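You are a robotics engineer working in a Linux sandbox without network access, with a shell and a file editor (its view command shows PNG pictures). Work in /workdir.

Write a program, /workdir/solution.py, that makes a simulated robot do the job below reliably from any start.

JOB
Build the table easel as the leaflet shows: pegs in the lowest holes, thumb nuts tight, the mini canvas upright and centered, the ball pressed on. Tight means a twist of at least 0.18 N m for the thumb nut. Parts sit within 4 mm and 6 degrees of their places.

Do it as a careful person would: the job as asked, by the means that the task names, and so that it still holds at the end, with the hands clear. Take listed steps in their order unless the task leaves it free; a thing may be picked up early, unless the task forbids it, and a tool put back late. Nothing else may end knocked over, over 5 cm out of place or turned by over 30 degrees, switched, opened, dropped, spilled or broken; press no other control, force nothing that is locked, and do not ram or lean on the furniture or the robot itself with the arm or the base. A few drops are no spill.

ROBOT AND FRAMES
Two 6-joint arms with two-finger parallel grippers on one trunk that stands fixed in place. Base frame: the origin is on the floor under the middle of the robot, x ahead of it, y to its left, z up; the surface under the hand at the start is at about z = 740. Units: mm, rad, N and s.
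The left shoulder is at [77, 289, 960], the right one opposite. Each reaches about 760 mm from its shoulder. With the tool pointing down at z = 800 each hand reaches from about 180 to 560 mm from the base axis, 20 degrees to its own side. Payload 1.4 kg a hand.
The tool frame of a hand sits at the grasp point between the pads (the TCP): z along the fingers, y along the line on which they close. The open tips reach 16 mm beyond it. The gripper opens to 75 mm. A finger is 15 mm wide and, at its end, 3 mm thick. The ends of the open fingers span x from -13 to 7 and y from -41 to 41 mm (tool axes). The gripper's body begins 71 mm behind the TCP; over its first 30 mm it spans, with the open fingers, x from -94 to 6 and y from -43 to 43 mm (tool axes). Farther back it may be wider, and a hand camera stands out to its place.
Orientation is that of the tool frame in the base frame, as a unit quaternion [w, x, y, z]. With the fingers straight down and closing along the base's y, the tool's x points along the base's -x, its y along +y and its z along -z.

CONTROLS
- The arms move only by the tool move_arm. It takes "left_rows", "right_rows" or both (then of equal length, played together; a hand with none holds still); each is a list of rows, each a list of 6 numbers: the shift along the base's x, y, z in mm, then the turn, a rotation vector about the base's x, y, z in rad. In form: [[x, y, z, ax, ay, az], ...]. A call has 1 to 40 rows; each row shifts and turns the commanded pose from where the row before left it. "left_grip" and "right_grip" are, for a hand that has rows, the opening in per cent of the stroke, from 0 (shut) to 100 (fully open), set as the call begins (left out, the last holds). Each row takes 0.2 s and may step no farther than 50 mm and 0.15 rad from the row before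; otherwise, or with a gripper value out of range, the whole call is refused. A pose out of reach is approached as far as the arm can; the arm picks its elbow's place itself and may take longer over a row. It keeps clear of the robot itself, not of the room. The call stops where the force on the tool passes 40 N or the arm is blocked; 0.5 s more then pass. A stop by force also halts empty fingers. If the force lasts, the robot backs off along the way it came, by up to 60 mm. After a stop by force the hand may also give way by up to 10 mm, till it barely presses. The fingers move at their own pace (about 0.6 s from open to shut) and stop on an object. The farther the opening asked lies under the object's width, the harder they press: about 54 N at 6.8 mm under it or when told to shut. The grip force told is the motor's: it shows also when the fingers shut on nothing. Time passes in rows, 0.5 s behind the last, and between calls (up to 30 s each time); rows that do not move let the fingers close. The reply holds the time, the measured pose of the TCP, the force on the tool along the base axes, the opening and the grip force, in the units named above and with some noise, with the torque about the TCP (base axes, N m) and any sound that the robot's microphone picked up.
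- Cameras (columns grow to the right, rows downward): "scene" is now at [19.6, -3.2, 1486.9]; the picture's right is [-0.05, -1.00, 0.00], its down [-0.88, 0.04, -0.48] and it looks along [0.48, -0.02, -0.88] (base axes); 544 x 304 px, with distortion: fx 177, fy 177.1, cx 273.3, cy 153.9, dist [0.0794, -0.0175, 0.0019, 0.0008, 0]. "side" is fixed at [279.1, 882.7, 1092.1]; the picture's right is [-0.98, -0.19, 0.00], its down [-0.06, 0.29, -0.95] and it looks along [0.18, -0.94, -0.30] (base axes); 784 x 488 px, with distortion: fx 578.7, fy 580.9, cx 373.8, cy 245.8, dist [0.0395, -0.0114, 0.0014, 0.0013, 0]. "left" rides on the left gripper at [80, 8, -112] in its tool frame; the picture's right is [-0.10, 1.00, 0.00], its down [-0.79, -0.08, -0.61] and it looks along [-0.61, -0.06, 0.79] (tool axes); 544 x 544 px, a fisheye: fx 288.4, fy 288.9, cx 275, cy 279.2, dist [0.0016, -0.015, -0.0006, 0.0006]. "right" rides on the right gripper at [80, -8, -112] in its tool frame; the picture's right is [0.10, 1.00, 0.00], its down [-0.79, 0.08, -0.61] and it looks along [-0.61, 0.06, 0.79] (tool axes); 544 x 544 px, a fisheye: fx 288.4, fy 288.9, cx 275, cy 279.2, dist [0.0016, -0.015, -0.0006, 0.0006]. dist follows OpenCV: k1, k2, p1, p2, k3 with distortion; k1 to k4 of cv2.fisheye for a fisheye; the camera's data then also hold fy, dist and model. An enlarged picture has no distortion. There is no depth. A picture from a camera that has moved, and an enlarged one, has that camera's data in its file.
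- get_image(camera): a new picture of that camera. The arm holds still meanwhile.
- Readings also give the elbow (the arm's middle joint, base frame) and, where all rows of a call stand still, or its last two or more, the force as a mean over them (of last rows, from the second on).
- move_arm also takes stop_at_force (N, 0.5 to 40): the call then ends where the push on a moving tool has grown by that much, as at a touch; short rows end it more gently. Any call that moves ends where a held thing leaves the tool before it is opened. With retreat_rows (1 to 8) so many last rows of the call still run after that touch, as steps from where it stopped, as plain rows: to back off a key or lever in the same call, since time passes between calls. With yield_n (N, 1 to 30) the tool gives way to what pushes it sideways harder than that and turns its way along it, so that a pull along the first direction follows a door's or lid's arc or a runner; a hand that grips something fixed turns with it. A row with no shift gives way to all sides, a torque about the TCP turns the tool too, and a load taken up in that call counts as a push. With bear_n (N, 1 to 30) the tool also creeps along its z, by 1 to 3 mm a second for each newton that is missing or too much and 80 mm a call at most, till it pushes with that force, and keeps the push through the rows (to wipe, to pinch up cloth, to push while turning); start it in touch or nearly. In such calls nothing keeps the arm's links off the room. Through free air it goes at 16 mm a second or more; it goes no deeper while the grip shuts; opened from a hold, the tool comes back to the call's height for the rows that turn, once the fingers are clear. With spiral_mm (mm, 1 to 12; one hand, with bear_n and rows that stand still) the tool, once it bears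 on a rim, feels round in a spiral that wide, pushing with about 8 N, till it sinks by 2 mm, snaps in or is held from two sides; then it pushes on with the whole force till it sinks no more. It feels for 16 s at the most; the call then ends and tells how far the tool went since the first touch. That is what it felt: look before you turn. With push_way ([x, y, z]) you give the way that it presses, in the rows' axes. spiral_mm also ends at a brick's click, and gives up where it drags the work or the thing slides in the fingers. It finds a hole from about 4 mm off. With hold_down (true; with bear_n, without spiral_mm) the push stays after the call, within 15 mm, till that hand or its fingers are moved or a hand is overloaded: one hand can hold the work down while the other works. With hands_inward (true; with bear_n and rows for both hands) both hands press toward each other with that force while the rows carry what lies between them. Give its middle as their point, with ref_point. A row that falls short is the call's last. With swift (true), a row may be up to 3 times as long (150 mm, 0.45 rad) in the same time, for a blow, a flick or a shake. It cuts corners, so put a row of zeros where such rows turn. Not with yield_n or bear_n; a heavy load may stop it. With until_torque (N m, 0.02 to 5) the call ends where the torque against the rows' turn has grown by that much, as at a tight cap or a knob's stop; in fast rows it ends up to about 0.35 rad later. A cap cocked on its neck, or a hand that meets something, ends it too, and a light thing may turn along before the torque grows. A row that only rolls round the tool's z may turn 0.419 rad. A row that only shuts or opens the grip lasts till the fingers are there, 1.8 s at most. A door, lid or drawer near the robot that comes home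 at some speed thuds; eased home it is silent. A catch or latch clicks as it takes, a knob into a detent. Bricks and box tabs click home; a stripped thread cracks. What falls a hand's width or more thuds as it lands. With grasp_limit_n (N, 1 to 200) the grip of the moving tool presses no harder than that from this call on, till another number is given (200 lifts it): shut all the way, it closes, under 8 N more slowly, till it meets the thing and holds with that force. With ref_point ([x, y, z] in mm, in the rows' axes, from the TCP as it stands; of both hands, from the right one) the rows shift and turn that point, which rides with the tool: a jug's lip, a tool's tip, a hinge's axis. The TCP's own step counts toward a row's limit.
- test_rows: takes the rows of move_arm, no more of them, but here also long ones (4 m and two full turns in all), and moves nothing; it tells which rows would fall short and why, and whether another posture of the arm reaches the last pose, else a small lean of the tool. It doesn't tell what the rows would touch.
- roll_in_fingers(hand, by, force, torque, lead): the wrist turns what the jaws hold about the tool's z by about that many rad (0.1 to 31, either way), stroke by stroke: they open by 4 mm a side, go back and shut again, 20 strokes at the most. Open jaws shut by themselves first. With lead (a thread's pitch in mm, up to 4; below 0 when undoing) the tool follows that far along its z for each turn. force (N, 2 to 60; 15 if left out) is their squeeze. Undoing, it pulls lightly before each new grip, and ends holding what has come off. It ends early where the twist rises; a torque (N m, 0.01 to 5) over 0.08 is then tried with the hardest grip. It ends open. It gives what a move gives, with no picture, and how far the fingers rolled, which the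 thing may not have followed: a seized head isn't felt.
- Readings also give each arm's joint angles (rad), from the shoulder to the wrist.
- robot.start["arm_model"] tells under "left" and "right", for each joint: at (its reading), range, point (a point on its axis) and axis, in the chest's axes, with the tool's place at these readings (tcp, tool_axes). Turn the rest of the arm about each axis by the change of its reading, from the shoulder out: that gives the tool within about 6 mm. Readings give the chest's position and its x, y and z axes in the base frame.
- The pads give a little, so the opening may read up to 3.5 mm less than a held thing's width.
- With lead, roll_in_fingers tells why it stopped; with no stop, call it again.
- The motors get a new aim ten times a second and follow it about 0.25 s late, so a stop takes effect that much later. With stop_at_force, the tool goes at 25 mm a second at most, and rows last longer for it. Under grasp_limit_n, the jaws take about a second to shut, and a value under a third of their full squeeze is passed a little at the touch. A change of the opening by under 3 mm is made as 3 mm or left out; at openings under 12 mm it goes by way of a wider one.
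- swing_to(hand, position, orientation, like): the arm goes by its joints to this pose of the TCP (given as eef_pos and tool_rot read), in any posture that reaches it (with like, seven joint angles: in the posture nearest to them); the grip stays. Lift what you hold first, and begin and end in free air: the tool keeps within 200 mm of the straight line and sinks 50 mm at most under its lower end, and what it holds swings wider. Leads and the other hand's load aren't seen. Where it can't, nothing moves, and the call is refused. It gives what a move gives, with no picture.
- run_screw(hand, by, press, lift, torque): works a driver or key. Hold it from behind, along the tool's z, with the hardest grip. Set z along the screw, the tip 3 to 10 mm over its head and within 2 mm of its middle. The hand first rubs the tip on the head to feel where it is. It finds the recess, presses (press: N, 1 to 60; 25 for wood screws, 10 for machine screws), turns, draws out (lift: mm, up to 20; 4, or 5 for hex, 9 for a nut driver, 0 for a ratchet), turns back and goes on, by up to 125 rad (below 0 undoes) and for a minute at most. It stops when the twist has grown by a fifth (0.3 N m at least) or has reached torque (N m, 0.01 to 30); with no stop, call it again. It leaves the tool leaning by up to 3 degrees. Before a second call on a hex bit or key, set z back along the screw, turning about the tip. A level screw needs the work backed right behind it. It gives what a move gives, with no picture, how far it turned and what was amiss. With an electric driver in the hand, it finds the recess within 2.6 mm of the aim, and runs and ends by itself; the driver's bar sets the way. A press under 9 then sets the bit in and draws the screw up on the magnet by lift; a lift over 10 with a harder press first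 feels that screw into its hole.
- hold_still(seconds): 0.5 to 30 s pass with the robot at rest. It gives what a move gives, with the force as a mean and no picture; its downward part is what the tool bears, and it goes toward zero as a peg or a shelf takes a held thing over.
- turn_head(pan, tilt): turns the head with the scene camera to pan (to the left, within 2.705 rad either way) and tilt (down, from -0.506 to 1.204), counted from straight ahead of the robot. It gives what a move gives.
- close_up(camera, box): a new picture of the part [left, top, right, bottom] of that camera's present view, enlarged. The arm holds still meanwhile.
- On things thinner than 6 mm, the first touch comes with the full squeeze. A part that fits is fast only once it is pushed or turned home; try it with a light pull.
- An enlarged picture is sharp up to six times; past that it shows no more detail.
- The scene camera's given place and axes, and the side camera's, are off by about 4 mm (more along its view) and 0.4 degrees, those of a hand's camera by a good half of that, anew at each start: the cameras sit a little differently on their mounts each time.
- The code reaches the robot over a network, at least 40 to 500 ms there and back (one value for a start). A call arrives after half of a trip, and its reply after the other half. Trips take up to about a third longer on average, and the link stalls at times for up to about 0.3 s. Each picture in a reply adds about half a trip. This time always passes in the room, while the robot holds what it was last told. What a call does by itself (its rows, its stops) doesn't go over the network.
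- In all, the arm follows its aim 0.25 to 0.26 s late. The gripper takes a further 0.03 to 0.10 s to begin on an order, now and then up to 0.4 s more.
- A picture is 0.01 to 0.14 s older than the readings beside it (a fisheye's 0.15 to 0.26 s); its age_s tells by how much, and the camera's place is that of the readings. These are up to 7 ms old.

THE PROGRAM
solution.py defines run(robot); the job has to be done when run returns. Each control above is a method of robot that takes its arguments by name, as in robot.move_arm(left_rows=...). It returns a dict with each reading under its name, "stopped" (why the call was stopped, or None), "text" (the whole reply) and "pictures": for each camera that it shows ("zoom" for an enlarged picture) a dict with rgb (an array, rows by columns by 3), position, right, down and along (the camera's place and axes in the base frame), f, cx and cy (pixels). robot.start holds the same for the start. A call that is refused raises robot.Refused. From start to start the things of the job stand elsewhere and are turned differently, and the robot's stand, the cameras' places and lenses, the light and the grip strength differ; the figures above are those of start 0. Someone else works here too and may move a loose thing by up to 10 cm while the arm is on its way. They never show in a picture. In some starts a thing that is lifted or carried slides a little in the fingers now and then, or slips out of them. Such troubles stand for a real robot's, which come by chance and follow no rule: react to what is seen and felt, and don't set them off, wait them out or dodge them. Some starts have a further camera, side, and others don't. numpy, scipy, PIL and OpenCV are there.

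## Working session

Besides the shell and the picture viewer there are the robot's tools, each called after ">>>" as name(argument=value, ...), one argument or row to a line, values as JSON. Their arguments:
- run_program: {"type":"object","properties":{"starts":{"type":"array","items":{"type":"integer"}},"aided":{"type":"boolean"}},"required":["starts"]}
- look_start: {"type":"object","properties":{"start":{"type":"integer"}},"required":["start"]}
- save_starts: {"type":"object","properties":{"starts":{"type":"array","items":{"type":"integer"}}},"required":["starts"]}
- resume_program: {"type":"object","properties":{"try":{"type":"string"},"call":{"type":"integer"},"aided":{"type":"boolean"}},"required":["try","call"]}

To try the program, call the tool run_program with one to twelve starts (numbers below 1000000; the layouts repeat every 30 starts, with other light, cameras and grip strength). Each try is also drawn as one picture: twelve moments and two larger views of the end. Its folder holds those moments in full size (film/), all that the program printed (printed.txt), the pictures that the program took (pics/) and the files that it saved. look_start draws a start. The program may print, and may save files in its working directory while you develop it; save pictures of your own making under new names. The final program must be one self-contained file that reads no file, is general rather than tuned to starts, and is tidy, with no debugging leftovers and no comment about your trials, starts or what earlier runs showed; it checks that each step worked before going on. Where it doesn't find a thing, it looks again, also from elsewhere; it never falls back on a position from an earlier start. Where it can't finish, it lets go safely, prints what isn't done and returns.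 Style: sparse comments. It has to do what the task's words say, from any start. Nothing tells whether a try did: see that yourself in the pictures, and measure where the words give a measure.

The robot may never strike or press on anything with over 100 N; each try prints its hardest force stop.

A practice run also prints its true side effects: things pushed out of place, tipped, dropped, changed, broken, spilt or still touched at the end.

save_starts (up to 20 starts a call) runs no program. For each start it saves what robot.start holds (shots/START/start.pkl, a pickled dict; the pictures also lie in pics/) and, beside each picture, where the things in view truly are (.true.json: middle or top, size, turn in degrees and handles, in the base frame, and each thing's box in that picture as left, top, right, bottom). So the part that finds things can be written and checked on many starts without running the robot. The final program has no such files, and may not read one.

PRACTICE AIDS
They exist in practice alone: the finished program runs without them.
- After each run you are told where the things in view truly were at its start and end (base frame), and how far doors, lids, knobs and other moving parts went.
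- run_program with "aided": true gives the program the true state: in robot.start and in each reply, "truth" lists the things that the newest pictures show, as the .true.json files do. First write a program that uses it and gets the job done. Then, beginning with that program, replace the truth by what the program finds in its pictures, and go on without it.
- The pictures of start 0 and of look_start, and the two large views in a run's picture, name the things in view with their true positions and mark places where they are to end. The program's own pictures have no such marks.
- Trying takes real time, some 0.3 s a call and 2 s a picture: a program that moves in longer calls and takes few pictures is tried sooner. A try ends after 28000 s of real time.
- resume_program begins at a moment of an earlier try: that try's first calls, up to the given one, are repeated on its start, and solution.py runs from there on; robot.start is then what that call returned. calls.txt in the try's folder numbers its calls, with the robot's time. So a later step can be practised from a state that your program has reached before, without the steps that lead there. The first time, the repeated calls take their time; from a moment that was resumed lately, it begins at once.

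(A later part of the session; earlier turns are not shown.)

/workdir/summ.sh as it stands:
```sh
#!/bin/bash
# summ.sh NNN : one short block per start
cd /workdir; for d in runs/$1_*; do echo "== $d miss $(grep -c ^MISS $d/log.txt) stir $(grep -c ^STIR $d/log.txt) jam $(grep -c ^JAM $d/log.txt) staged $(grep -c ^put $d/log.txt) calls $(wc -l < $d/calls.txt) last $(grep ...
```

>>> run_program(
  starts=[0,2,4,5,6,7,8,9],
  aided=true,
)

```text
start 0: the program ran to its end; ended at 947 s after 527 calls; force stops 0; side effects: none; picture: runs/032_start0/film.png
truly, at the start (base frame, mm): easel base middle [558.0, 5.0, 764.0], turned 171.0 degrees; easel upright middle [430.0, 271.0, 748.0], turned 2.0 degrees; ledge peg middle [523.0, -274.0, 747.0], turned -21.0 degrees; easel upright middle [465.0, 286.0, 748.0], turned 0.0 degrees; ledge peg middle [379.0, -59.0, 747.0], turned 47.0 degrees; canvas ledge middle [422.0, -468.0, 750.0], turned 13.0 degrees; cross rail middle [606.0, -391.0, 748.0], turned -120.0 degrees; easel mast middle [350.0, 283.0, 746.0], turned 9.0 degrees; mini canvas middle [553.0, 322.0, 821.0], turned -78.0 degrees; canvas clamp middle [585.0, -148.0, 753.0], turned -62.0 degrees; thumb nut middle [455.0, -226.0, 747.0], turned 110.0 degrees; thumb nut middle [311.0, -239.0, 747.0], turned -123.0 degrees; mast ball middle [330.0, 52.0, 751.0], turned 50.0 degrees; peg holder middle [360.0, -350.0, 755.0], turned -90.0 degrees; canvas holder middle [553.0, 322.0, 755.0], turned -78.0 degrees
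truly, at the end (base frame, mm): easel base middle [367.0, -50.0, 764.0], turned 89.0 degrees; easel upright middle [378.0, 15.0, 848.0], turned 89.0 degrees; ledge peg middle [390.0, 15.0, 803.0], turned 93.0 degrees; easel upright middle [377.0, -115.0, 848.0], turned 88.0 degrees; ledge peg middle [389.0, -116.0, 803.0], turned 117.0 degrees; canvas ledge middle [397.0, -50.0, 821.0], turned 89.0 degrees; cross rail middle [364.0, -50.0, 916.0], turned -91.0 degrees; easel mast middle [350.0, 283.0, 746.0], turned 9.0 degrees; mini canvas middle [553.0, 322.0, 821.0], turned -78.0 degrees; canvas clamp middle [585.0, -148.0, 753.0], turned -62.0 degrees; thumb nut middle [361.0, -115.0, 935.0], turned 131.0 degrees; thumb nut middle [384.0, -292.0, 747.0], turned -84.0 degrees; mast ball middle [427.0, 524.0, 751.0], turned 64.0 degrees; peg holder middle [360.0, -350.0, 755.0], turned -90.0 degrees; canvas holder middle [553.0, 322.0, 755.0], turned -78.0 degrees

start 2: the program ran to its end; ended at 825 s after 381 calls; force stops 0; side effects: none; picture: runs/032_start2/film.png
truly, at the start (base frame, mm): easel base middle [517.0, 110.0, 764.0], turned -87.0 degrees; easel upright middle [418.0, 458.0, 748.0], turned -3.0 degrees; ledge peg middle [388.0, -104.0, 747.0], turned 152.0 degrees; easel upright middle [565.0, 392.0, 748.0], turned -6.0 degrees; ledge peg middle [440.0, -213.0, 747.0], turned 76.0 degrees; canvas ledge middle [533.0, -52.0, 750.0], turned 3.0 degrees; cross rail middle [580.0, -152.0, 748.0], turned -13.0 degrees; easel mast middle [347.0, 341.0, 746.0], turned -3.0 degrees; mini canvas middle [721.0, 381.0, 821.0], turned -85.0 degrees; canvas clamp middle [296.0, -123.0, 753.0], turned -178.0 degrees; thumb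 nut middle [362.0, -43.0, 747.0], turned -45.0 degrees; thumb nut middle [468.0, -362.0, 747.0], turned -4.0 degrees; mast ball middle [523.0, -291.0, 751.0], turned -48.0 degrees; peg holder middle [360.0, -250.0, 755.0], turned -90.0 degrees
truly, at the end (base frame, mm): easel base middle [379.0, 78.0, 764.0], turned 179.0 degrees; easel upright middle [444.0, 86.0, 848.0], turned -1.0 degrees; ledge peg middle [315.0, 102.0, 803.0], turned 171.0 degrees; easel upright middle [314.0, 91.0, 848.0], turned -1.0 degrees; ledge peg middle [445.0, 99.0, 803.0], turned 175.0 degrees; canvas ledge middle [380.0, 108.0, 821.0], turned 178.0 degrees; cross rail middle [379.0, 75.0, 916.0], turned -3.0 degrees; easel mast middle [347.0, 341.0, 746.0], turned -3.0 degrees; mini canvas middle [721.0, 381.0, 821.0], turned -85.0 degrees; canvas clamp middle [296.0, -123.0, 753.0], turned -178.0 degrees; thumb nut middle [444.0, 69.0, 935.0], turned -93.0 degrees; thumb nut middle [468.0, -362.0, 747.0], turned -4.0 degrees; mast ball middle [523.0, -291.0, 751.0], turned -48.0 degrees; peg holder middle [360.0, -250.0, 755.0], turned -90.0 degrees; wine charm box middle [380.0, -690.0, 753.0], turned -82.0 degrees; leaflet middle [837.0, -104.0, 873.0], turned -88.0 degrees

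start 4: the program ran to its end; ended at 375 s after 167 calls; force stops 0; side effects: none; picture: runs/032_start4/film.png
truly, at the start (base frame, mm): easel base middle [564.0, 191.0, 764.0], turned -1.0 degrees; easel upright middle [504.0, 469.0, 748.0], turned -1.0 degrees; ledge peg middle [318.0, 257.0, 747.0], turned 81.0 degrees; easel upright middle [441.0, 514.0, 748.0], turned 10.0 degrees; ledge peg middle [305.0, -113.0, 747.0], turned -107.0 degrees; canvas ledge middle [332.0, 25.0, 750.0], turned -91.0 degrees; cross rail middle [476.0, 38.0, 748.0], turned -20.0 degrees; easel mast middle [368.0, 565.0, 746.0], turned 1.0 degrees; mini canvas middle [652.0, 497.0, 821.0], turned -114.0 degrees; canvas clamp middle [604.0, -155.0, 753.0], turned 76.0 degrees; thumb nut middle [432.0, -110.0, 747.0], turned 76.0 degrees; thumb nut middle [584.0, -246.0, 747.0], turned 10.0 degrees; mast ball middle [540.0, -67.0, 751.0], turned -75.0 degrees; wine charm box middle [380.0, -590.0, 753.0], turned -82.0 degrees; peg holder middle [360.0, -150.0, 755.0], turned -90.0 degrees; varnish jar middle [380.0, -690.0, 760.0], turned -90.0 degrees
truly, at the end (base frame, mm): easel base middle [564.0, 191.0, 764.0], turned -1.0 degrees; easel upright middle [504.0, 469.0, 748.0], turned -1.0 degrees; ledge peg middle [318.0, 257.0, 747.0], turned 81.0 degrees; easel upright middle [441.0, 514.0, 748.0], turned 10.0 degrees; ledge peg middle [305.0, -113.0, 747.0], turned -107.0 degrees; canvas ledge middle [424.0, -324.0, 750.0], turned -179.0 degrees; cross rail middle [380.0, 355.0, 748.0], turned -17.0 degrees; easel mast middle [368.0, 565.0, 746.0], turned 1.0 degrees; mini canvas middle [652.0, 497.0, 821.0], turned -114.0 degrees;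 canvas clamp middle [604.0, -155.0, 753.0], turned 76.0 degrees; thumb nut middle [432.0, -110.0, 747.0], turned 76.0 degrees; thumb nut middle [584.0, -246.0, 747.0], turned 10.0 degrees; mast ball middle [540.0, -67.0, 751.0], turned -75.0 degrees; canvas holder middle [653.0, 497.0, 755.0], turned -114.0 degrees; wine charm box middle [380.0, -590.0, 753.0], turned -82.0 degrees; leaflet middle [824.0, 73.0, 873.0], turned -81.0 degrees

start 5: the program ran to its end; ended at 940 s after 492 calls; force stops 0; side effects: kit easel ledge is still touched; picture: runs/032_start5/film.png
truly, at the start (base frame, mm): easel base middle [536.0, 175.0, 764.0], turned 61.0 degrees; easel upright middle [392.0, 445.0, 748.0], turned -10.0 degrees; ledge peg middle [371.0, 83.0, 747.0], turned 152.0 degrees; easel upright middle [457.0, 476.0, 748.0], turned 1.0 degrees; ledge peg middle [315.0, 114.0, 747.0], turned 146.0 degrees; canvas ledge middle [472.0, -24.0, 750.0], turned 2.0 degrees; cross rail middle [481.0, -147.0, 748.0], turned 5.0 degrees; easel mast middle [337.0, 494.0, 746.0], turned 2.0 degrees; mini canvas middle [611.0, 493.0, 821.0], turned -63.0 degrees; canvas clamp middle [297.0, -127.0, 753.0], turned -4.0 degrees; thumb nut middle [618.0, -210.0, 747.0], turned 117.0 degrees; thumb nut middle [480.0, -233.0, 747.0], turned -147.0 degrees; mast ball middle [620.0, -64.0, 751.0], turned -145.0 degrees; peg holder middle [360.0, -200.0, 755.0], turned -90.0 degrees
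truly, at the end (base frame, mm): easel base middle [373.0, 38.0, 764.0], turned 91.0 degrees; easel upright middle [382.0, 103.0, 848.0], turned 91.0 degrees; ledge peg middle [396.0, -28.0, 803.0], turned 86.0 degrees; easel upright middle [384.0, -27.0, 848.0], turned 91.0 degrees; ledge peg middle [394.0, 103.0, 803.0], turned 83.0 degrees; canvas ledge middle [500.0, -366.0, 768.0], turned -14.0 degrees; cross rail middle [481.0, -147.0, 748.0], turned 5.0 degrees; easel mast middle [337.0, 494.0, 746.0], turned 2.0 degrees; mini canvas middle [611.0, 493.0, 821.0], turned -63.0 degrees; canvas clamp middle [297.0, -127.0, 753.0], turned -4.0 degrees; thumb nut middle [618.0, -210.0, 747.0], turned 117.0 degrees; thumb nut middle [480.0, -233.0, 747.0], turned -147.0 degrees; mast ball middle [620.0, -64.0, 751.0], turned -145.0 degrees; peg holder middle [360.0, -200.0, 755.0], turned -90.0 degrees; wine charm box middle [380.0, -640.0, 753.0], turned -82.0 degrees; brush box middle [490.0, -680.0, 751.0], turned -92.0 degrees

start 6: the program ran to its end; ended at 1010 s after 457 calls; force stops 0; side effects: none; picture: runs/032_start6/film.png
truly, at the start (base frame, mm): easel base middle [547.0, 183.0, 764.0], turned 2.0 degrees; easel upright middle [468.0, 400.0, 748.0], turned 5.0 degrees; ledge peg middle [367.0, 24.0, 747.0], turned 24.0 degrees; easel upright middle [515.0, 436.0, 748.0], turned 0.0 degrees; ledge peg middle [493.0, -357.0, 747.0], turned -157.0 degrees; canvas ledge middle [523.0, 4.0, 750.0], turned -1.0 degrees; cross rail middle [538.0, -120.0, 748.0], turned -6.0 degrees; easel mast middle [397.0, 387.0, 746.0], turned -3.0 degrees; mini canvas middle [614.0, 456.0, 821.0], turned -71.0 degrees; canvas clamp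 middle [665.0, -205.0, 753.0], turned -130.0 degrees; thumb nut middle [589.0, -60.0, 747.0], turned 115.0 degrees; thumb nut middle [684.0, -13.0, 747.0], turned -173.0 degrees; mast ball middle [358.0, -62.0, 751.0], turned 40.0 degrees; wine charm box middle [430.0, -640.0, 753.0], turned -82.0 degrees; peg holder middle [410.0, -200.0, 755.0], turned -90.0 degrees; varnish jar middle [430.0, -740.0, 760.0], turned -90.0 degrees
truly, at the end (base frame, mm): easel base middle [503.0, 84.0, 764.0], turned 46.0 degrees; easel upright middle [467.0, 30.0, 848.0], turned 46.0 degrees; ledge peg middle [564.0, 116.0, 803.0], turned 51.0 degrees; easel upright middle [556.0, 124.0, 848.0], turned 46.0 degrees; ledge peg middle [475.0, 22.0, 803.0], turned 56.0 degrees; canvas ledge middle [526.0, 64.0, 821.0], turned 46.0 degrees; cross rail middle [502.0, 86.0, 916.0], turned 46.0 degrees; easel mast middle [397.0, 387.0, 746.0], turned -3.0 degrees; mini canvas middle [614.0, 456.0, 821.0], turned -71.0 degrees; canvas clamp middle [665.0, -205.0, 753.0], turned -130.0 degrees; thumb nut middle [455.0, 41.0, 935.0], turned 6.0 degrees; thumb nut middle [684.0, -13.0, 747.0], turned -173.0 degrees; mast ball middle [358.0, -62.0, 751.0], turned 40.0 degrees; peg holder middle [410.0, -200.0, 755.0], turned -90.0 degrees; wine charm box middle [430.0, -640.0, 753.0], turned -82.0 degrees; leaflet middle [856.0, 4.0, 873.0], turned -90.0 degrees

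start 7: the program ran to its end; ended at 943 s after 390 calls; force stops 0; side effects: none; picture: runs/032_start7/film.png
truly, at the start (base frame, mm): easel base middle [488.0, 184.0, 764.0], turned -138.0 degrees; easel upright middle [347.0, 457.0, 748.0], turned 3.0 degrees; ledge peg middle [422.0, -200.0, 747.0], turned 87.0 degrees; easel upright middle [410.0, 448.0, 748.0], turned -5.0 degrees; ledge peg middle [445.0, -118.0, 747.0], turned -41.0 degrees; canvas ledge middle [289.0, 128.0, 750.0], turned 85.0 degrees; cross rail middle [357.0, -28.0, 748.0], turned -7.0 degrees; easel mast middle [292.0, 498.0, 746.0], turned 4.0 degrees; mini canvas middle [510.0, 468.0, 821.0], turned -108.0 degrees; canvas clamp middle [522.0, -37.0, 753.0], turned -139.0 degrees; thumb nut middle [267.0, -126.0, 747.0], turned 54.0 degrees; thumb nut middle [618.0, -75.0, 747.0], turned -154.0 degrees; mast ball middle [612.0, -5.0, 751.0], turned -87.0 degrees; peg holder middle [310.0, -200.0, 755.0], turned -90.0 degrees; wine charm box middle [330.0, -640.0, 753.0], turned -82.0 degrees; canvas holder middle [510.0, 468.0, 755.0], turned -108.0 degrees
truly, at the end (base frame, mm): easel base middle [378.0, 113.0, 764.0], turned -176.0 degrees; easel upright middle [442.0, 128.0, 848.0], turned 2.0 degrees; ledge peg middle [312.0, 131.0, 803.0], turned -179.0 degrees; easel upright middle [313.0, 119.0, 848.0], turned 4.0 degrees; ledge peg middle [442.0, 140.0, 803.0], turned 176.0 degrees; canvas ledge middle [376.0, 143.0, 821.0], turned -176.0 degrees; cross rail middle [379.0, 111.0, 916.0], turned 4.0 degrees; easel mast middle [292.0, 498.0, 746.0], turned 4.0 degrees; mini canvas middle [510.0, 468.0, 821.0], turned -108.0 degrees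; canvas clamp middle [522.0, -37.0, 753.0], turned -139.0 degrees; thumb nut middle [444.0, 113.0, 935.0], turned 76.0 degrees; thumb nut middle [618.0, -75.0, 747.0], turned -154.0 degrees; mast ball middle [612.0, -5.0, 751.0], turned -87.0 degrees; wine charm box middle [330.0, -640.0, 753.0], turned -82.0 degrees; leaflet middle [779.0, 52.0, 873.0], turned -94.0 degrees; peg holder middle [310.0, -200.0, 755.0], turned -90.0 degrees

start 8: the program ran to its end; ended at 607 s after 265 calls; force stops 0; side effects: none; picture: runs/032_start8/film.png
truly, at the start (base frame, mm): easel base middle [336.0, 140.0, 764.0], turned -171.0 degrees; easel upright middle [283.0, 445.0, 748.0], turned -1.0 degrees; ledge peg middle [188.0, 57.0, 747.0], turned 15.0 degrees; easel upright middle [360.0, 410.0, 748.0], turned -24.0 degrees; ledge peg middle [397.0, -271.0, 747.0], turned -88.0 degrees; canvas ledge middle [347.0, -32.0, 750.0], turned 173.0 degrees; cross rail middle [285.0, -159.0, 748.0], turned -6.0 degrees; easel mast middle [236.0, 415.0, 746.0], turned -4.0 degrees; mini canvas middle [582.0, 366.0, 821.0], turned -84.0 degrees; canvas clamp middle [517.0, -300.0, 753.0], turned 179.0 degrees; thumb nut middle [581.0, -156.0, 747.0], turned 120.0 degrees; thumb nut middle [315.0, -395.0, 747.0], turned 10.0 degrees; mast ball middle [516.0, 10.0, 751.0], turned 67.0 degrees; peg holder middle [260.0, -250.0, 755.0], turned -90.0 degrees; canvas holder middle [583.0, 366.0, 755.0], turned -84.0 degrees; leaflet middle [735.0, -76.0, 873.0], turned -94.0 degrees
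truly, at the end (base frame, mm): easel base middle [331.0, -3.0, 764.0], turned 150.0 degrees; easel upright middle [392.0, -27.0, 848.0], turned -30.0 degrees; ledge peg middle [188.0, 57.0, 747.0], turned 15.0 degrees; easel upright middle [279.0, 38.0, 848.0], turned -30.0 degrees; ledge peg middle [398.0, -16.0, 803.0], turned 150.0 degrees; canvas ledge middle [470.0, -420.0, 750.0], turned 177.0 degrees; cross rail middle [285.0, -159.0, 748.0], turned -6.0 degrees; easel mast middle [236.0, 415.0, 746.0], turned -4.0 degrees; mini canvas middle [582.0, 366.0, 821.0], turned -84.0 degrees; canvas clamp middle [517.0, -300.0, 753.0], turned 179.0 degrees; thumb nut middle [581.0, -156.0, 747.0], turned 120.0 degrees; thumb nut middle [315.0, -395.0, 747.0], turned 10.0 degrees; mast ball middle [516.0, 10.0, 751.0], turned 67.0 degrees; wine charm box middle [280.0, -690.0, 753.0], turned -82.0 degrees; peg holder middle [260.0, -250.0, 755.0], turned -90.0 degrees; brush box middle [390.0, -730.0, 751.0], turned -92.0 degrees

start 9: the program ran to its end; ended at 1161 s after 527 calls; force stops 0; side effects: none; picture: runs/032_start9/film.png
truly, at the start (base frame, mm): easel base middle [402.0, 237.0, 764.0], turned -124.0 degrees; easel upright middle [498.0, 482.0, 748.0], turned -1.0 degrees; ledge peg middle [312.0, -65.0, 747.0], turned 113.0 degrees; easel upright middle [407.0, 483.0, 748.0], turned 9.0 degrees; ledge peg middle [618.0, -171.0, 747.0], turned -94.0 degrees; canvas ledge middle [430.0, 24.0, 750.0], turned -167.0 degrees; cross rail middle [435.0, -72.0, 748.0], turned 178.0 degrees; easel mast middle [329.0, 561.0, 746.0], turned 1.0 degrees; mini canvas middle [678.0, 510.0, 821.0], turned -118.0 degrees;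 canvas clamp middle [363.0, -250.0, 753.0], turned -109.0 degrees; thumb nut middle [629.0, 191.0, 747.0], turned -11.0 degrees; thumb nut middle [650.0, -69.0, 747.0], turned -12.0 degrees; mast ball middle [645.0, 244.0, 751.0], turned 34.0 degrees; wine charm box middle [380.0, -590.0, 753.0], turned -82.0 degrees; peg holder middle [360.0, -150.0, 755.0], turned -90.0 degrees; varnish jar middle [380.0, -690.0, 760.0], turned -90.0 degrees
truly, at the end (base frame, mm): easel base middle [399.0, 12.0, 764.0], turned 167.0 degrees; easel upright middle [338.0, 37.0, 848.0], turned -13.0 degrees; ledge peg middle [467.0, 19.0, 803.0], turned 165.0 degrees; easel upright middle [465.0, 8.0, 848.0], turned -15.0 degrees; ledge peg middle [341.0, 49.0, 803.0], turned 170.0 degrees; canvas ledge middle [406.0, 41.0, 821.0], turned 167.0 degrees; cross rail middle [398.0, 10.0, 916.0], turned 167.0 degrees; easel mast middle [329.0, 561.0, 746.0], turned 1.0 degrees; mini canvas middle [678.0, 510.0, 821.0], turned -118.0 degrees; canvas clamp middle [363.0, -250.0, 753.0], turned -109.0 degrees; thumb nut middle [461.0, -7.0, 935.0], turned -137.0 degrees; thumb nut middle [650.0, -69.0, 747.0], turned -12.0 degrees; mast ball middle [645.0, 244.0, 751.0], turned 34.0 degrees; peg holder middle [360.0, -150.0, 755.0], turned -90.0 degrees; leaflet middle [824.0, 75.0, 873.0], turned -97.0 degrees
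```

```bash
cd /workdir; ./summ.sh 032
```

```text
== runs/032_start0 miss 6 stir 7 jam 3 staged 3 calls 527 last 5 rail 494 54
366:   # 395 move_arm heard: thud stopped in row 22 (right hand): the held thing left the tool; the commanded 
367:TROUBLE the right arm was stopped: stopped in row 22 (right hand): the held thing left the tool; the comma
502:TypeError: can't multiply sequence by non-int of type 'numpy.bool'
VERDICT upright[0,0,0] upright[0,2,0] peg[-1,-1,0] peg[0,0,0] ledge[1,0,-1] rail[0,3,1] nut[0,1,5] nut[-130,1,5] mast[333,52,-135] canvas[375,-136,-104] clamp[-94,-175,-259] ball[575,-21,-273]
== runs/032_start2 miss 0 stir 3 jam 10 staged 2 calls 381 last 5 rail 480 54
407:TypeError: can't multiply sequence by non-int of type 'numpy.bool'
VERDICT upright[0,2,0] upright[0,0,0] peg[-1,0,0] peg[-1,-1,0] ledge[0,0,-1] rail[0,3,1] nut[0,4,6] nut[-130,4,6] mast[37,-229,-184] canvas[-337,-264,-126] clamp[79,240,-186] ball[-150,389,-201]
== runs/032_start4 miss 0 stir 0 jam 0 staged 2 calls 167 last 
97:TROUBLE the ledge isn't where it was 
146:TROUBLE the fingers missed the base 
168:TROUBLE the fingers missed the base 
190:TROUBLE the fingers missed the base 
212:TROUBLE the fingers missed the base 
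234:TROUBLE the fingers missed the base 
256:TROUBLE the fingers missed the base 
VERDICT upright[0,301,-48] upright[-130,301,-48] peg[-182,92,-41] peg[-312,92,-41] ledge[-131,-467,-155] rail[-187,187,-137] nut[-62,-270,-234] nut[-192,-270,-234] mast[-202,394,-74] canvas[83,343,-19] clamp[46,-299,-281] ball[-19,-226,-309]
== runs/032_start5 miss 0 stir 1 jam 7 staged 11 calls 492 last 3 peg 434 54
208:RESEAT upright left 0.5235987755982988 False
337:TROUBLE the ledge is held badly 
362:TROUBLE the ledge is held badly 
387:TROUBLE the ledge is held badly 
412:TROUBLE the ledge is held badly 
437:TROUBLE the ledge is held badly 
462:TROUBLE the ledge is held badly 
487:TROUBLE the ledge is held badly 
VERDICT upright[0,2,0] upright[0,1,0] peg[-1,0,0] peg[0,0,0] ledge[-406,-79,-69] rail[-187,-74,-183] nut[-208,-72,-199] nut[-338,-72,-199] mast[457,57,-134] canvas[451,-202,-115] clamp[-164,119,-207] ball[-106,-213,-307]
== runs/032_start6 miss 0 stir 2 jam 6 staged 5 calls 457 last 5 rail 559 66
191:TROUBLE the upright isn't where it was 
452:TypeError: can't multiply sequence by non-int of type 'numpy.bool'
VERDICT upright[1,0,0] upright[1,1,0] peg[1,-1,0] peg[0,0,0] ledge[2,0,-1] rail[1,2,1] nut[1,1,5] nut[-129,1,5] mast[144,311,-89] canvas[345,216,-42] clamp[-95,-272,-276] ball[-206,31,-264]
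== runs/032_start7 miss 0 stir 2 jam 5 staged 3 calls 390 last 5 rail 516 56
388:TypeError: can't multiply sequence by non-int of type 'numpy.bool'
VERDICT upright[0,1,0] upright[-1,1,0] peg[-1,-1,0] peg[0,-1,0] ledge[0,0,-1] rail[-1,2,1] nut[-1,1,5] nut[-131,1,5] mast[59,-355,-206] canvas[-156,-299,-133] clamp[-133,198,-193] ball[-225,160,-241]
== runs/032_start8 miss 0 stir 2 jam 1 staged 3 calls 265 last 2 peg 354 48
225:TROUBLE no grip gets the peg to its place 
239:TROUBLE no grip gets the peg to its place 
253:TROUBLE no grip gets the peg to its place 
267:TROUBLE no grip gets the peg to its place 
281:TROUBLE no grip gets the peg to its place 
295:TROUBLE no grip gets the peg to its place 
309:TROUBLE no grip gets the peg to its place 
VERDICT upright[0,2,0] upright[1,2,0] peg[0,-1,0] peg[89,50,-48] ledge[-329,329,-15] rail[-38,184,-137] nut[-228,36,-180] nut[-358,36,-180] mast[291,-281,-193] canvas[-33,-398,-150] clamp[-310,203,-193] ball[-154,-74,-283]
== runs/032_start9 miss 4 stir 8 jam 2 staged 5 calls 527 last 5 rail 637 63
493:TypeError: can't multiply sequence by non-int of type 'numpy.bool'
VERDICT upright[0,1,0] upright[0,1,0] peg[0,0,0] peg[0,-1,0] ledge[0,0,-1] rail[1,2,1] nut[0,1,5] nut[-130,1,5] mast[192,-482,-229] canvas[-160,-499,-168] clamp[-24,300,-175] ball[-188,-249,-313]
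```

```bash
cd /workdir && ls && wc -l src/* && cat build.sh && cat x10.py xall.py
```

```text
__pycache__
build.sh
dev_head.py
err.pkl
exp1.py
exp2.py
exp3.py
exp4.py
exp5.py
fake.py
geo.json
geo.py
geo_new.json
lastlog.sh
lib.py
meas.py
old
pics
runs
shots
solution.py
src
start0
study.py
study2.py
sub.py
summ.sh
t_canvas.py
t_col.py
t_det.py
t_err0.py
t_err1.py
t_err2.py
t_err3.py
t_fing.py
t_fl.py
t_geo.py
t_grip.py
t_grip2.py
t_kin.py
t_lag.py
t_mos.py
t_pick.py
t_reach.py
t_site.py
tile.py
tmp
x1.py
x10.py
x11.py
x2.py
x3.py
x4.py
x5.py
x6.py
x7.py
x8.py
x9.py
xall.py
    91 src/a_geom.py
    59 src/b_kin.py
    71 src/c_cam.py
   111 src/d_shape.py
    75 src/e_parts.py
   236 src/f_fit.py
   187 src/g_arm.py
   137 src/h_plan.py
    99 src/i_grips.py
   162 src/i_plot.py
   120 src/j_bench.py
   169 src/j_survey.py
   272 src/k_handle.py
   296 src/l_mate.py
    93 src/l_nut.py
   119 src/m_site.py
   174 src/n_build.py
  2471 total
#!/bin/bash
# build.sh extra.py...  -> solution.py (dev build)
cd /workdir; cat src/[a-y]_*.py dev_head.py "$@" > solution.py; python -m py_compile solution.py && wc -l solution.py
def job(b, first):
    t0 = time.time()
    try:
        if first < -1:
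            b.prepare(); save('p', b)
        if first < 0:
            b.persist(b.make_site); save('0', b)
        for n in range(max(first, 0), 12):
            b.persist(b.install, SEATS[n]); save(f'{n + 1}', b)
            log('CLOCK', n, SEATS[n].kind, round(time.time() - t0), round(time.process_time()), judge(b, n))
        b.persist(b.restore_holder); save('r', b)
        for n in (2, 3, 9, 10, 11):
            b.persist(b.check, SEATS[n])
        for a in b.arms: b.park(a)
        log('DONE', round(time.time() - t0), round(time.process_time()))
    except Exception:
        log('FAILED', traceback.format_exc())
    log('VERDICT', *[judge(b, n, n == 0) for n in range(12)])
def run(robot):
    job(Builder(Spy(robot)), -2)
```

```bash
cd /workdir && cat src/a_*.py src/b_*.py src/c_*.py
```

```text
import math

import cv2
import numpy as np
from scipy import ndimage
from scipy.spatial import ConvexHull, cKDTree
from scipy.spatial.transform import Rotation

EX, EY, EZ = np.eye(3)
DEG = math.pi / 180
MM_DEG = np.array([1, 1, 1, DEG, DEG, DEG])
norm = np.linalg.norm


# ---------------------------------------------------------------- poses

def unit(v):
    v = np.asarray(v, float)
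    return v / norm(v)


def rot(v):
    return cv2.Rodrigues(np.asarray(v, float).reshape(3, 1))[0]


def rotvec(R):
    return Rotation.from_matrix(R).as_rotvec()


def pose(p=(0, 0, 0), R=None):
    T = np.eye(4)
    T[:3, 3] = p
    if R is not None:
        T[:3, :3] = R
    return T


def shift(x=0.0, y=0.0, z=0.0):
    return pose((x, y, z))


def turn(axis, angle):
    return pose(R=rot(np.asarray(axis) * angle))


def inv(T):
    return pose(-T[:3, :3].T @ T[:3, 3], T[:3, :3].T)


def apply(T, pts):
    origin = T[:3, 3] if T.ndim == 2 else T[..., None, :3, 3]
    return np.asarray(pts, float) @ np.swapaxes(T[..., :3, :3], -1, -2) + origin


def moved(T, d):
    T = np.array(T, float)
    T[..., :3, 3] += d
    return T


def frame(p, z, y):
    z = unit(z)
    x = unit(np.cross(y, z))
    return pose(p, np.column_stack([x, np.cross(z, x), z]))


def gap_between(A, B):
    """Shift and turn (base axes) that take pose A to pose B."""
    turned = B[..., :3, :3] @ np.swapaxes(A[..., :3, :3], -1, -2)
    return np.concatenate([B[..., :3, 3] - A[..., :3, 3], rotvec(turned)], -1)


def stepped(T, d):
    return pose(T[:3, 3] + d[:3], rot(d[3:]) @ T[:3, :3])


def line(A, B, n):
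    d = gap_between(A, B)
    return np.array([stepped(A, d * i / n) for i in range(n + 1)])


def yaw_of(T):
    return math.atan2(T[1, 0], T[0, 0])


def wrap(a):
    return (a + math.pi) % (2 * math.pi) - math.pi


def from_reading(p, q):
    return pose(p, Rotation.from_quat([q[1], q[2], q[3], q[0]]).as_matrix())


# ---------------------------------------------------------------- arm kinematics

UPPER, FORE, FORE_BEND, WRIST, HAND, CRANK = 264.0, 252.24, 0.2402, 74.0, 166.4, 44.0
Q_LOW = np.array([-2.583, -1.535, 0.035, -1.535, 0.035, -2.059])
Q_HIGH = np.array([3.019, 2.059, 3.054, 1.535, 3.106, 2.059])
SIDE = {"left": 1.0, "right": -1.0}


def chain(hand, q):
    """Joint points, joint axes and tool pose for six joint angles (or a stack of them)."""
    s = SIDE[hand]
    q = np.moveaxis(np.asarray(q, float), -1, 0)[..., None]
    out = np.cos(q[0]) * EX - s * np.sin(q[0]) * EY
    n = s * np.sin(q[0]) * EX + np.cos(q[0]) * EY

    def way(a):
        return np.sin(a) * out + np.cos(a) * EZ

    root = 0 * out + (60.0, 300.0 * s, 960.0)
    shoulder = root + 20 * out
    elbow = shoulder + UPPER * way(q[1])
    knuckle = elbow + FORE * way(q[1] + q[2] - FORE_BEND)
    pitch, tilt, roll = q[1] + q[2] + q[3], s * (q[4] - math.pi / 2), -s * q[5]
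    d, a = way(pitch), way(pitch - math.pi / 2)
    wrist = knuckle + WRIST * d
    z, y0 = np.cos(tilt) * d + np.sin(tilt) * n, np.cos(tilt) * n - np.sin(tilt) * d
    x, y = np.sin(roll) * y0 - np.cos(roll) * a, np.cos(roll) * y0 + np.sin(roll) * a
    tool = np.zeros(out.shape[:-1] + (4, 4))
    tool[..., :3, :] = np.stack([x, y, z, wrist + HAND * z + CRANK * x], -1)
    tool[..., 3, 3] = 1
    points = np.stack([root, shoulder, elbow, knuckle, wrist, wrist], -2)
    return points, np.stack([0 * out - s * EZ, n, n, n, s * a, -s * z], -2), tool


def joints_for(hand, T, offset=0.0):
    """Elbow-up joint angles for a tool pose (or a stack), and the room (rad) left to the nearest limit."""
    s = SIDE[hand]
    x, z = T[..., :3, 0], T[..., :3, 2]
    w = T[..., :3, 3] - HAND * z - CRANK * x - (60.0, 300.0 * s, 960.0)
    az = np.arctan2(w[..., 1], w[..., 0])

    def in_arm_plane(v):
        return (v[..., 0] * np.cos(az) + v[..., 1] * np.sin(az), v[..., 1] * np.cos(az) - v[..., 0] * np.sin(az),
                v[..., 2])

    (z_out, z_side, z_up), (x_out, x_side, x_up) = in_arm_plane(z), in_arm_plane(x)
    tilt, pitch = np.arcsin(np.clip(z_side, -1, 1)), np.arctan2(z_out, z_up) % (2 * math.pi)
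    sin, cos = np.sin(pitch), np.cos(pitch)
    r, h = np.hypot(w[..., 0], w[..., 1]) - 20 - WRIST * sin, w[..., 2] - WRIST * cos
    span = np.hypot(r, h)
    bend = np.arccos(np.clip((span ** 2 - UPPER ** 2 - FORE ** 2) / (2 * UPPER * FORE), -1, 1))
    q2 = np.arctan2(r, h) - np.arctan2(FORE * np.sin(bend), UPPER + FORE * np.cos(bend))
    q3 = bend + FORE_BEND
    roll = np.arctan2(np.cos(tilt) * x_side - z_side * (sin * x_out + cos * x_up), cos * x_out - sin * x_up)
    q = np.stack([-s * az, q2, q3, pitch - q2 - q3, math.pi / 2 + s * tilt, -s * roll], -1)
    room = np.minimum(q - offset - Q_LOW, Q_HIGH - q + offset).min(-1)
    return q, np.minimum(room, (UPPER + FORE - span) / 100)


# ---------------------------------------------------------------- cameras

class View:
    """One picture with its camera model; T is the camera's pose (right, down, along)."""

    def __init__(self, pic):
        self.rgb = np.asarray(pic["rgb"], np.uint8)
        self.smooth = self.rgb.astype(np.float32)
        self.h, self.w = self.rgb.shape[:2]
        u, _, vt = np.linalg.svd(np.column_stack([pic["right"], pic["down"], pic["along"]]))
        self.T = pose(pic["position"], u @ vt)
        self.f = np.array([pic["f"], pic.get("fy", pic["f"])], float)
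        self.c = np.array([pic["cx"], pic["cy"]], float)
        self.dist = np.asarray(pic["dist"], float) if "dist" in pic else None
        self.fisheye = pic.get("model") == "fisheye"

    def _bend(self, t):
        k, t2 = self.dist, t * t
        return t * (1 + t2 * (k[0] + t2 * (k[1] + t2 * (k[2] + t2 * k[3]))))

    def _warp(self, n):
        k = self.dist
        x, y = n[..., 0], n[..., 1]
        r2 = np.minimum(x * x + y * y, 5.0)
        g = 1 + r2 * (k[0] + r2 * (k[1] + r2 * k[4]))
        return np.stack([x * g + 2 * k[2] * x * y + k[3] * (r2 + 2 * x * x),
                         y * g + k[2] * (r2 + 2 * y * y) + 2 * k[3] * x * y], -1)

    def pixels(self, P):
        """Pixels of points given in the camera's own axes."""
        P = np.asarray(P, float)
        if self.fisheye:
            r = np.maximum(np.hypot(P[..., 0], P[..., 1]), 1e-9)
            n = P[..., :2] * (self._bend(np.minimum(np.arctan2(r, P[..., 2]), 1.8)) / r)[..., None]
        else:
            n = P[..., :2] / np.maximum(P[..., 2:], 1e-3)
            if self.dist is not None:
                n = self._warp(n)
        return n * self.f + self.c

    def project(self, P):
        return self.pixels(apply(inv(self.T), P))

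    def rays(self, uv):
        """Unit rays in the camera's own axes."""
        n = (np.asarray(uv, float) - self.c) / self.f
        if self.fisheye:
            r = np.maximum(np.hypot(n[..., 0], n[..., 1]), 1e-9)
            t = r.copy()
            for _ in range(8):
                t += r - self._bend(t)
            return np.concatenate([n * (np.sin(t) / r)[..., None], np.cos(t)[..., None]], -1)
        m = n.copy()
        if self.dist is not None:
            for _ in range(15):
                m += n - self._warp(m)
        d = np.concatenate([m, np.ones_like(m[..., :1])], -1)
        return d / norm(d, axis=-1, keepdims=True)

    def on_level(self, uv, z):
        d = self.rays(uv) @ self.T[:3, :3].T
        return self.T[:3, 3] + d * ((z - self.T[2, 3]) / np.minimum(d[..., 2:], -1e-3))

    def box_around(self, P, least=50):
        """A square part of the picture that holds points given in the camera's own axes."""
        uv = np.clip(self.pixels(P), 0, (self.w, self.h))
        half = min(max(least, (uv.max(0) - uv.min(0)).max() / 2), min(self.w, self.h) / 2)
        middle = np.clip((uv.max(0) + uv.min(0)) / 2, half, (self.w - half, self.h - half))
        return [int(v) for v in np.r_[middle - half, middle + half]]
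```

```bash
cd /workdir && cat src/d_*.py src/e_*.py
```

```text
# ---------------------------------------------------------------- shapes

GREY, WOOD, BROWN, RED, BRASS, BLUE, WHITE, STEEL, BLACK = range(9)
CHROMA = np.array([[0, 0], [.28, .12], [.23, .15], [.48, .5], [.4, .1], [-.42, -.12], [.02, .01], [0, 0], [0, 0]])
SHARP, ROUND, RIM, HIDDEN = range(4)


class Shape:
    """Convex solids with the edges that a camera can see on them."""

    def __init__(self, tint):
        self.tint = tint
        self.verts, self.planes = np.zeros((0, 3)), np.zeros((0, 4))
        self.first, self.tints, self.hulls = [], [], []
        self.edges, self.sides, self.kinds = [], [], []

    def solid(self, pts, tint=None, T=np.eye(4), seen=True, smooth=0.7):
        pts = apply(T, pts)
        hull = ConvexHull(pts)
        eq, base = hull.equations, len(self.verts)
        for i, simplex in enumerate(hull.simplices):
            for k, j in enumerate(hull.neighbors[i]):
                cos = eq[i, :3] @ eq[j, :3]
                if j > i and cos < 0.99999 and seen:
                    self.edges.append(np.delete(simplex, k) + base)
                    self.sides.append([eq[i, :3], eq[j, :3]])
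                    self.kinds.append(SHARP if cos < smooth else ROUND)
        self.first.append(len(self.planes))
        self.tints.append(self.tint if tint is None else tint)
        self.hulls.append(pts)
        self.planes = np.vstack([self.planes, np.unique(eq.round(5), axis=0)])
        self.verts = np.vstack([self.verts, pts])
        return self

    def box(self, xs, ys, zs, **kw):
        return self.solid([(x, y, z) for x in xs for y in ys for z in zs], **kw)

    def bar(self, levels, **kw):
        """Rectangular sections (half width, half depth, z) joined along z."""
        return self.solid([(sx * a, sy * b, z) for a, b, z in levels for sx in (-1, 1) for sy in (-1, 1)], **kw)

    def lathe(self, levels, n=20, **kw):
        a = np.arange(n) * 2 * math.pi / n
        grow = 2 / (1 + math.cos(math.pi / n))
        return self.solid([(grow * r * math.cos(t), grow * r * math.sin(t), z) for r, z in levels for t in a], **kw)

    def rim(self, pts, T):
        """The mouth of a hole: a loop in the plane z = 0 of T, anticlockwise seen from +z."""
        base, n = len(self.verts), len(pts)
        pts = np.array([(x, y, 0.0) for x, y in pts])
        for i in range(n):
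            inward = unit(np.cross(EZ, pts[(i + 1) % n] - pts[i]))
            self.edges.append(np.array([i, (i + 1) % n]) + base)
            self.sides.append([T[:3, 2], T[:3, :3] @ inward])
            self.kinds.append(RIM)
        self.verts = np.vstack([self.verts, apply(T, pts)])
        return self

    def slot(self, a, b, T):
        return self.rim([(-a, -b), (a, -b), (a, b), (-a, b)], T)

    def bore(self, r, T):
        return self.rim([(r * math.cos(t), r * math.sin(t)) for t in np.arange(16) * math.pi / 8], T)

    def done(self):
        self.edges = np.array(self.edges, int).reshape(-1, 2)
        self.sides = np.array(self.sides, float).reshape(-1, 2, 3)
        self.kinds, self.tints = np.array(self.kinds, int), np.array(self.tints, int)
        self.low, self.high = self.verts.min(0), self.verts.max(0)
        self.centre = (self.low + self.high) / 2
        self.radius = norm(self.verts - self.centre, axis=1).max()
        return self

    def cast(self, origin, rays):
        """Distance, normal and tint where rays (own axes) first meet the shape."""
        n, d = self.planes[:, :3], self.planes[:, 3]
        den = rays @ n.T
        den[np.abs(den) < 1e-9] = 1e-9
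        t = -(n @ origin + d) / den
        entry = np.where(den < 0, t, -np.inf)
        near = np.maximum.reduceat(entry, self.first, axis=1)
        far = np.minimum.reduceat(np.where(den > 0, t, np.inf), self.first, axis=1)
        near = np.where((near < far) & (near > 0), near, np.inf)
        which = near.argmin(1)
        dist = near[np.arange(len(rays)), which]
        face = np.abs(entry - np.where(np.isfinite(dist), dist, 0)[:, None]).argmin(1)
        return dist, n[face], self.tints[which]

    def distance(self, pts):
        """A lower bound of the points' distance from the shape, negative inside."""
        d = pts @ self.planes[:, :3].T + self.planes[:, 3]
        return np.maximum.reduceat(d, self.first, axis=1).min(1)

    def cloud(self, step):
        """Points about `step` apart on the surface, corners first."""
        pts = [self.verts]
        for hull in self.hulls:
            for a, b, c in hull[ConvexHull(hull).simplices]:
                n = int(max(norm(a - b), norm(b - c), norm(c - a)) / step * 2) + 1
                u, v = (w[:, None] / n for w in np.triu_indices(n + 1))
                pts.append(a * u + b * (v - u) + c * (1 - v))
        pts = np.vstack(pts)
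        pts = pts[self.distance(pts) > -0.1]
        tree, keep = cKDTree(pts), np.ones(len(pts), bool)
        for i in range(len(pts)):
            if keep[i]:
                keep[tree.query_ball_point(pts[i], 0.7 * step)] = False
                keep[i] = True
        return pts[keep]


# ---------------------------------------------------------------- the kit and the gripper

TABLE = 740.0
BEAM = shift(0, -22.67, 45) @ turn(EX, -10 * DEG)
SOCKET_X, SOCKET_DEPTH = 65.0, 24.0
LEDGE_HOLES, CLAMP_HOLE = 13.7, 13.0


def eased_box(xs, ys, zs, c=0.8):
    corners = np.array([(x, y, z) for x in xs for y in ys for z in zs], float)
    return [p - np.sign(p - corners.mean(0)) * c * (1 - e) for p in corners for e in np.eye(3)]


def kit_shapes():
    base = Shape(WOOD).box((-105, 105), (-17, 17), (-30, 0), T=BEAM).slot(11.25, 6.25, BEAM)
    base.solid(eased_box((-83.3, 83.3), (57.7, 79.4), (5.5, 18.5)), smooth=0.5)
    ledge = Shape(WOOD).box((-110, 110), (-0.8, 28), (0, 20)).box((-110, 110), (-28, -0.8), (0, 12))
    ledge.box((-110, 110), (-28, -22), (12, 19.6)).slot(11.9, 6.85, shift(0, LEDGE_HOLES, 20))
    rail = Shape(WOOD).box((-85, 85), (-14.5, 14.5), (0, 16)).slot(11.85, 6.7, shift(0, 0, 16))
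    clamp = Shape(WOOD).box((-25, 25), (-29, 29), (7, 27)).slot(11.7, 6.6, shift(0, CLAMP_HOLE, 27))
    upright = Shape(WOOD).bar([(6.5, 6.5, 0), (8, 8, 3.1), (8, 8, 145), (6.8, 6.8, 148.4)], smooth=0.8)
    upright.lathe([(2.8, 148.4), (2.8, 176)], n=12, tint=STEEL)
    holder = Shape(BLUE).box((-110, 110), (-10, 10), (0, 6), seen=False)
    for k in (-1, 1):
        base.solid(eased_box((k * 83.3, k * 105), (-87.4, 87.4), (3.8, 20.6)), smooth=0.5)
        base.slot(8.25, 8.25, BEAM @ shift(k * SOCKET_X))
        ledge.slot(8.8, 8.8, shift(k * SOCKET_X, LEDGE_HOLES, 20))
        rail.slot(3.7, 3.7, shift(k * SOCKET_X, 0, 16))
        clamp.box((-25, 25), (k * 23.2, k * 29), (0, 7))
        holder.box((-110, 110), (k * 10, k * 35), (0, 30))
        for z in (42, 62, 82):
            upright.bore(3, shift(0, k * 8, z) @ turn(EX, -k * math.pi / 2))
    mast = Shape(BROWN).bar([(8.1, 3.5, 0), (11, 6, 7), (11, 6, 245.8), (9.4, 4.4, 247.5)], smooth=0.8)
    mast.lathe([(3.9, 247.5), (3.9, 256)], n=16)
    peg = Shape(RED).lathe([(7, 0), (7, 13.2)]).lathe([(2.75, 13.2), (2.75, 35), (1.7, 38)], n=16)
    nut = Shape(BRASS).lathe([(12.7, 4.2), (12.7, 13.3), (12, 14)], n=24, smooth=0.8)
    nut.lathe([(7.7, 0), (7.7, 4.2)]).bore(3.2, shift(0, 0, 14))
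    ball = Shape(RED).lathe([(13 * math.cos(a), 10 + 13 * math.sin(a)) for a in np.linspace(-0.87, 1.5, 12)], n=24)
    canvas = Shape(WHITE).box((-100, 100), (-8.9, 9), (0, 150))
    canvas.box((-100, 100), (-9, -8.9), (0, 150), tint=BLUE, seen=False)
    block = Shape(BLUE).box((-40, 40), (-20, 20), (0, 30))
    shapes = dict(base=base, upright=upright, peg=peg, ledge=ledge, rail=rail, nut=nut, mast=mast, canvas=canvas,
                  clamp=clamp, ball=ball, holder=holder, block=block)
    return {name: s.done() for name, s in shapes.items()}


def finger_shape(gap, sides=(-1, 1), end=3):
    sections = [(15.95, -6, 0.3, 3.3), (-8.9, -25.4, 0.4, 7.55), (-41.5, -57.6, 3.4, 21.3), (-57, -98, 3.4, 24)]
    s = Shape(BLACK)
    for k in sides:
        for i in range(end):
            s.solid([(x, k * (gap / 2 + y), z) for z, rear, inner, outer in sections[i:i + 2]
                     for x in (rear, 5.7) for y in (inner, outer)], smooth=-1, seen=i < 2)
    return s.done()


def hand_cloud():
    """Balls that cover the gripper: centres, their shift per mm of opening, and radii."""
    body = Shape(BLACK).box((-90, 2), (-40, 40), (-83, -62)).box((-87, -77), (-7, 7), (-105, -83))
    body.lathe([(25, -185), (25, -83)], T=shift(-44)).box((-20, 80), (-5, 5), (-123, -121))
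    body.box((79, 95), (-14, 14), (-126, -108))
    pieces = [(body.done().cloud(14), 0, 7)]
    for k in (-1, 1):
        whole = finger_shape(0, [k]).cloud(12)
        pieces += [(finger_shape(0, [k], 1).cloud(6), k, 0), (whole[whole[:, 2] < -12], k, 1.5)]
    return (np.vstack([p for p, _, _ in pieces]), np.concatenate([np.full(len(p), k / 2) for p, k, _ in pieces]),
            np.concatenate([np.full(len(p), float(r)) for p, _, r in pieces]))


SHAPES = kit_shapes()
CLOUDS = {name: s.cloud(max(7.0, s.radius / 9)) for name, s in SHAPES.items()}
HAND_BODY = Shape(BLACK).box((-98, 7), (-45, 45), (-90, -57)).lathe([(31, -230), (31, -90)], n=8, T=shift(-44)).done()
HAND_POINTS, HAND_SLIDE, HAND_RADII = hand_cloud()
```

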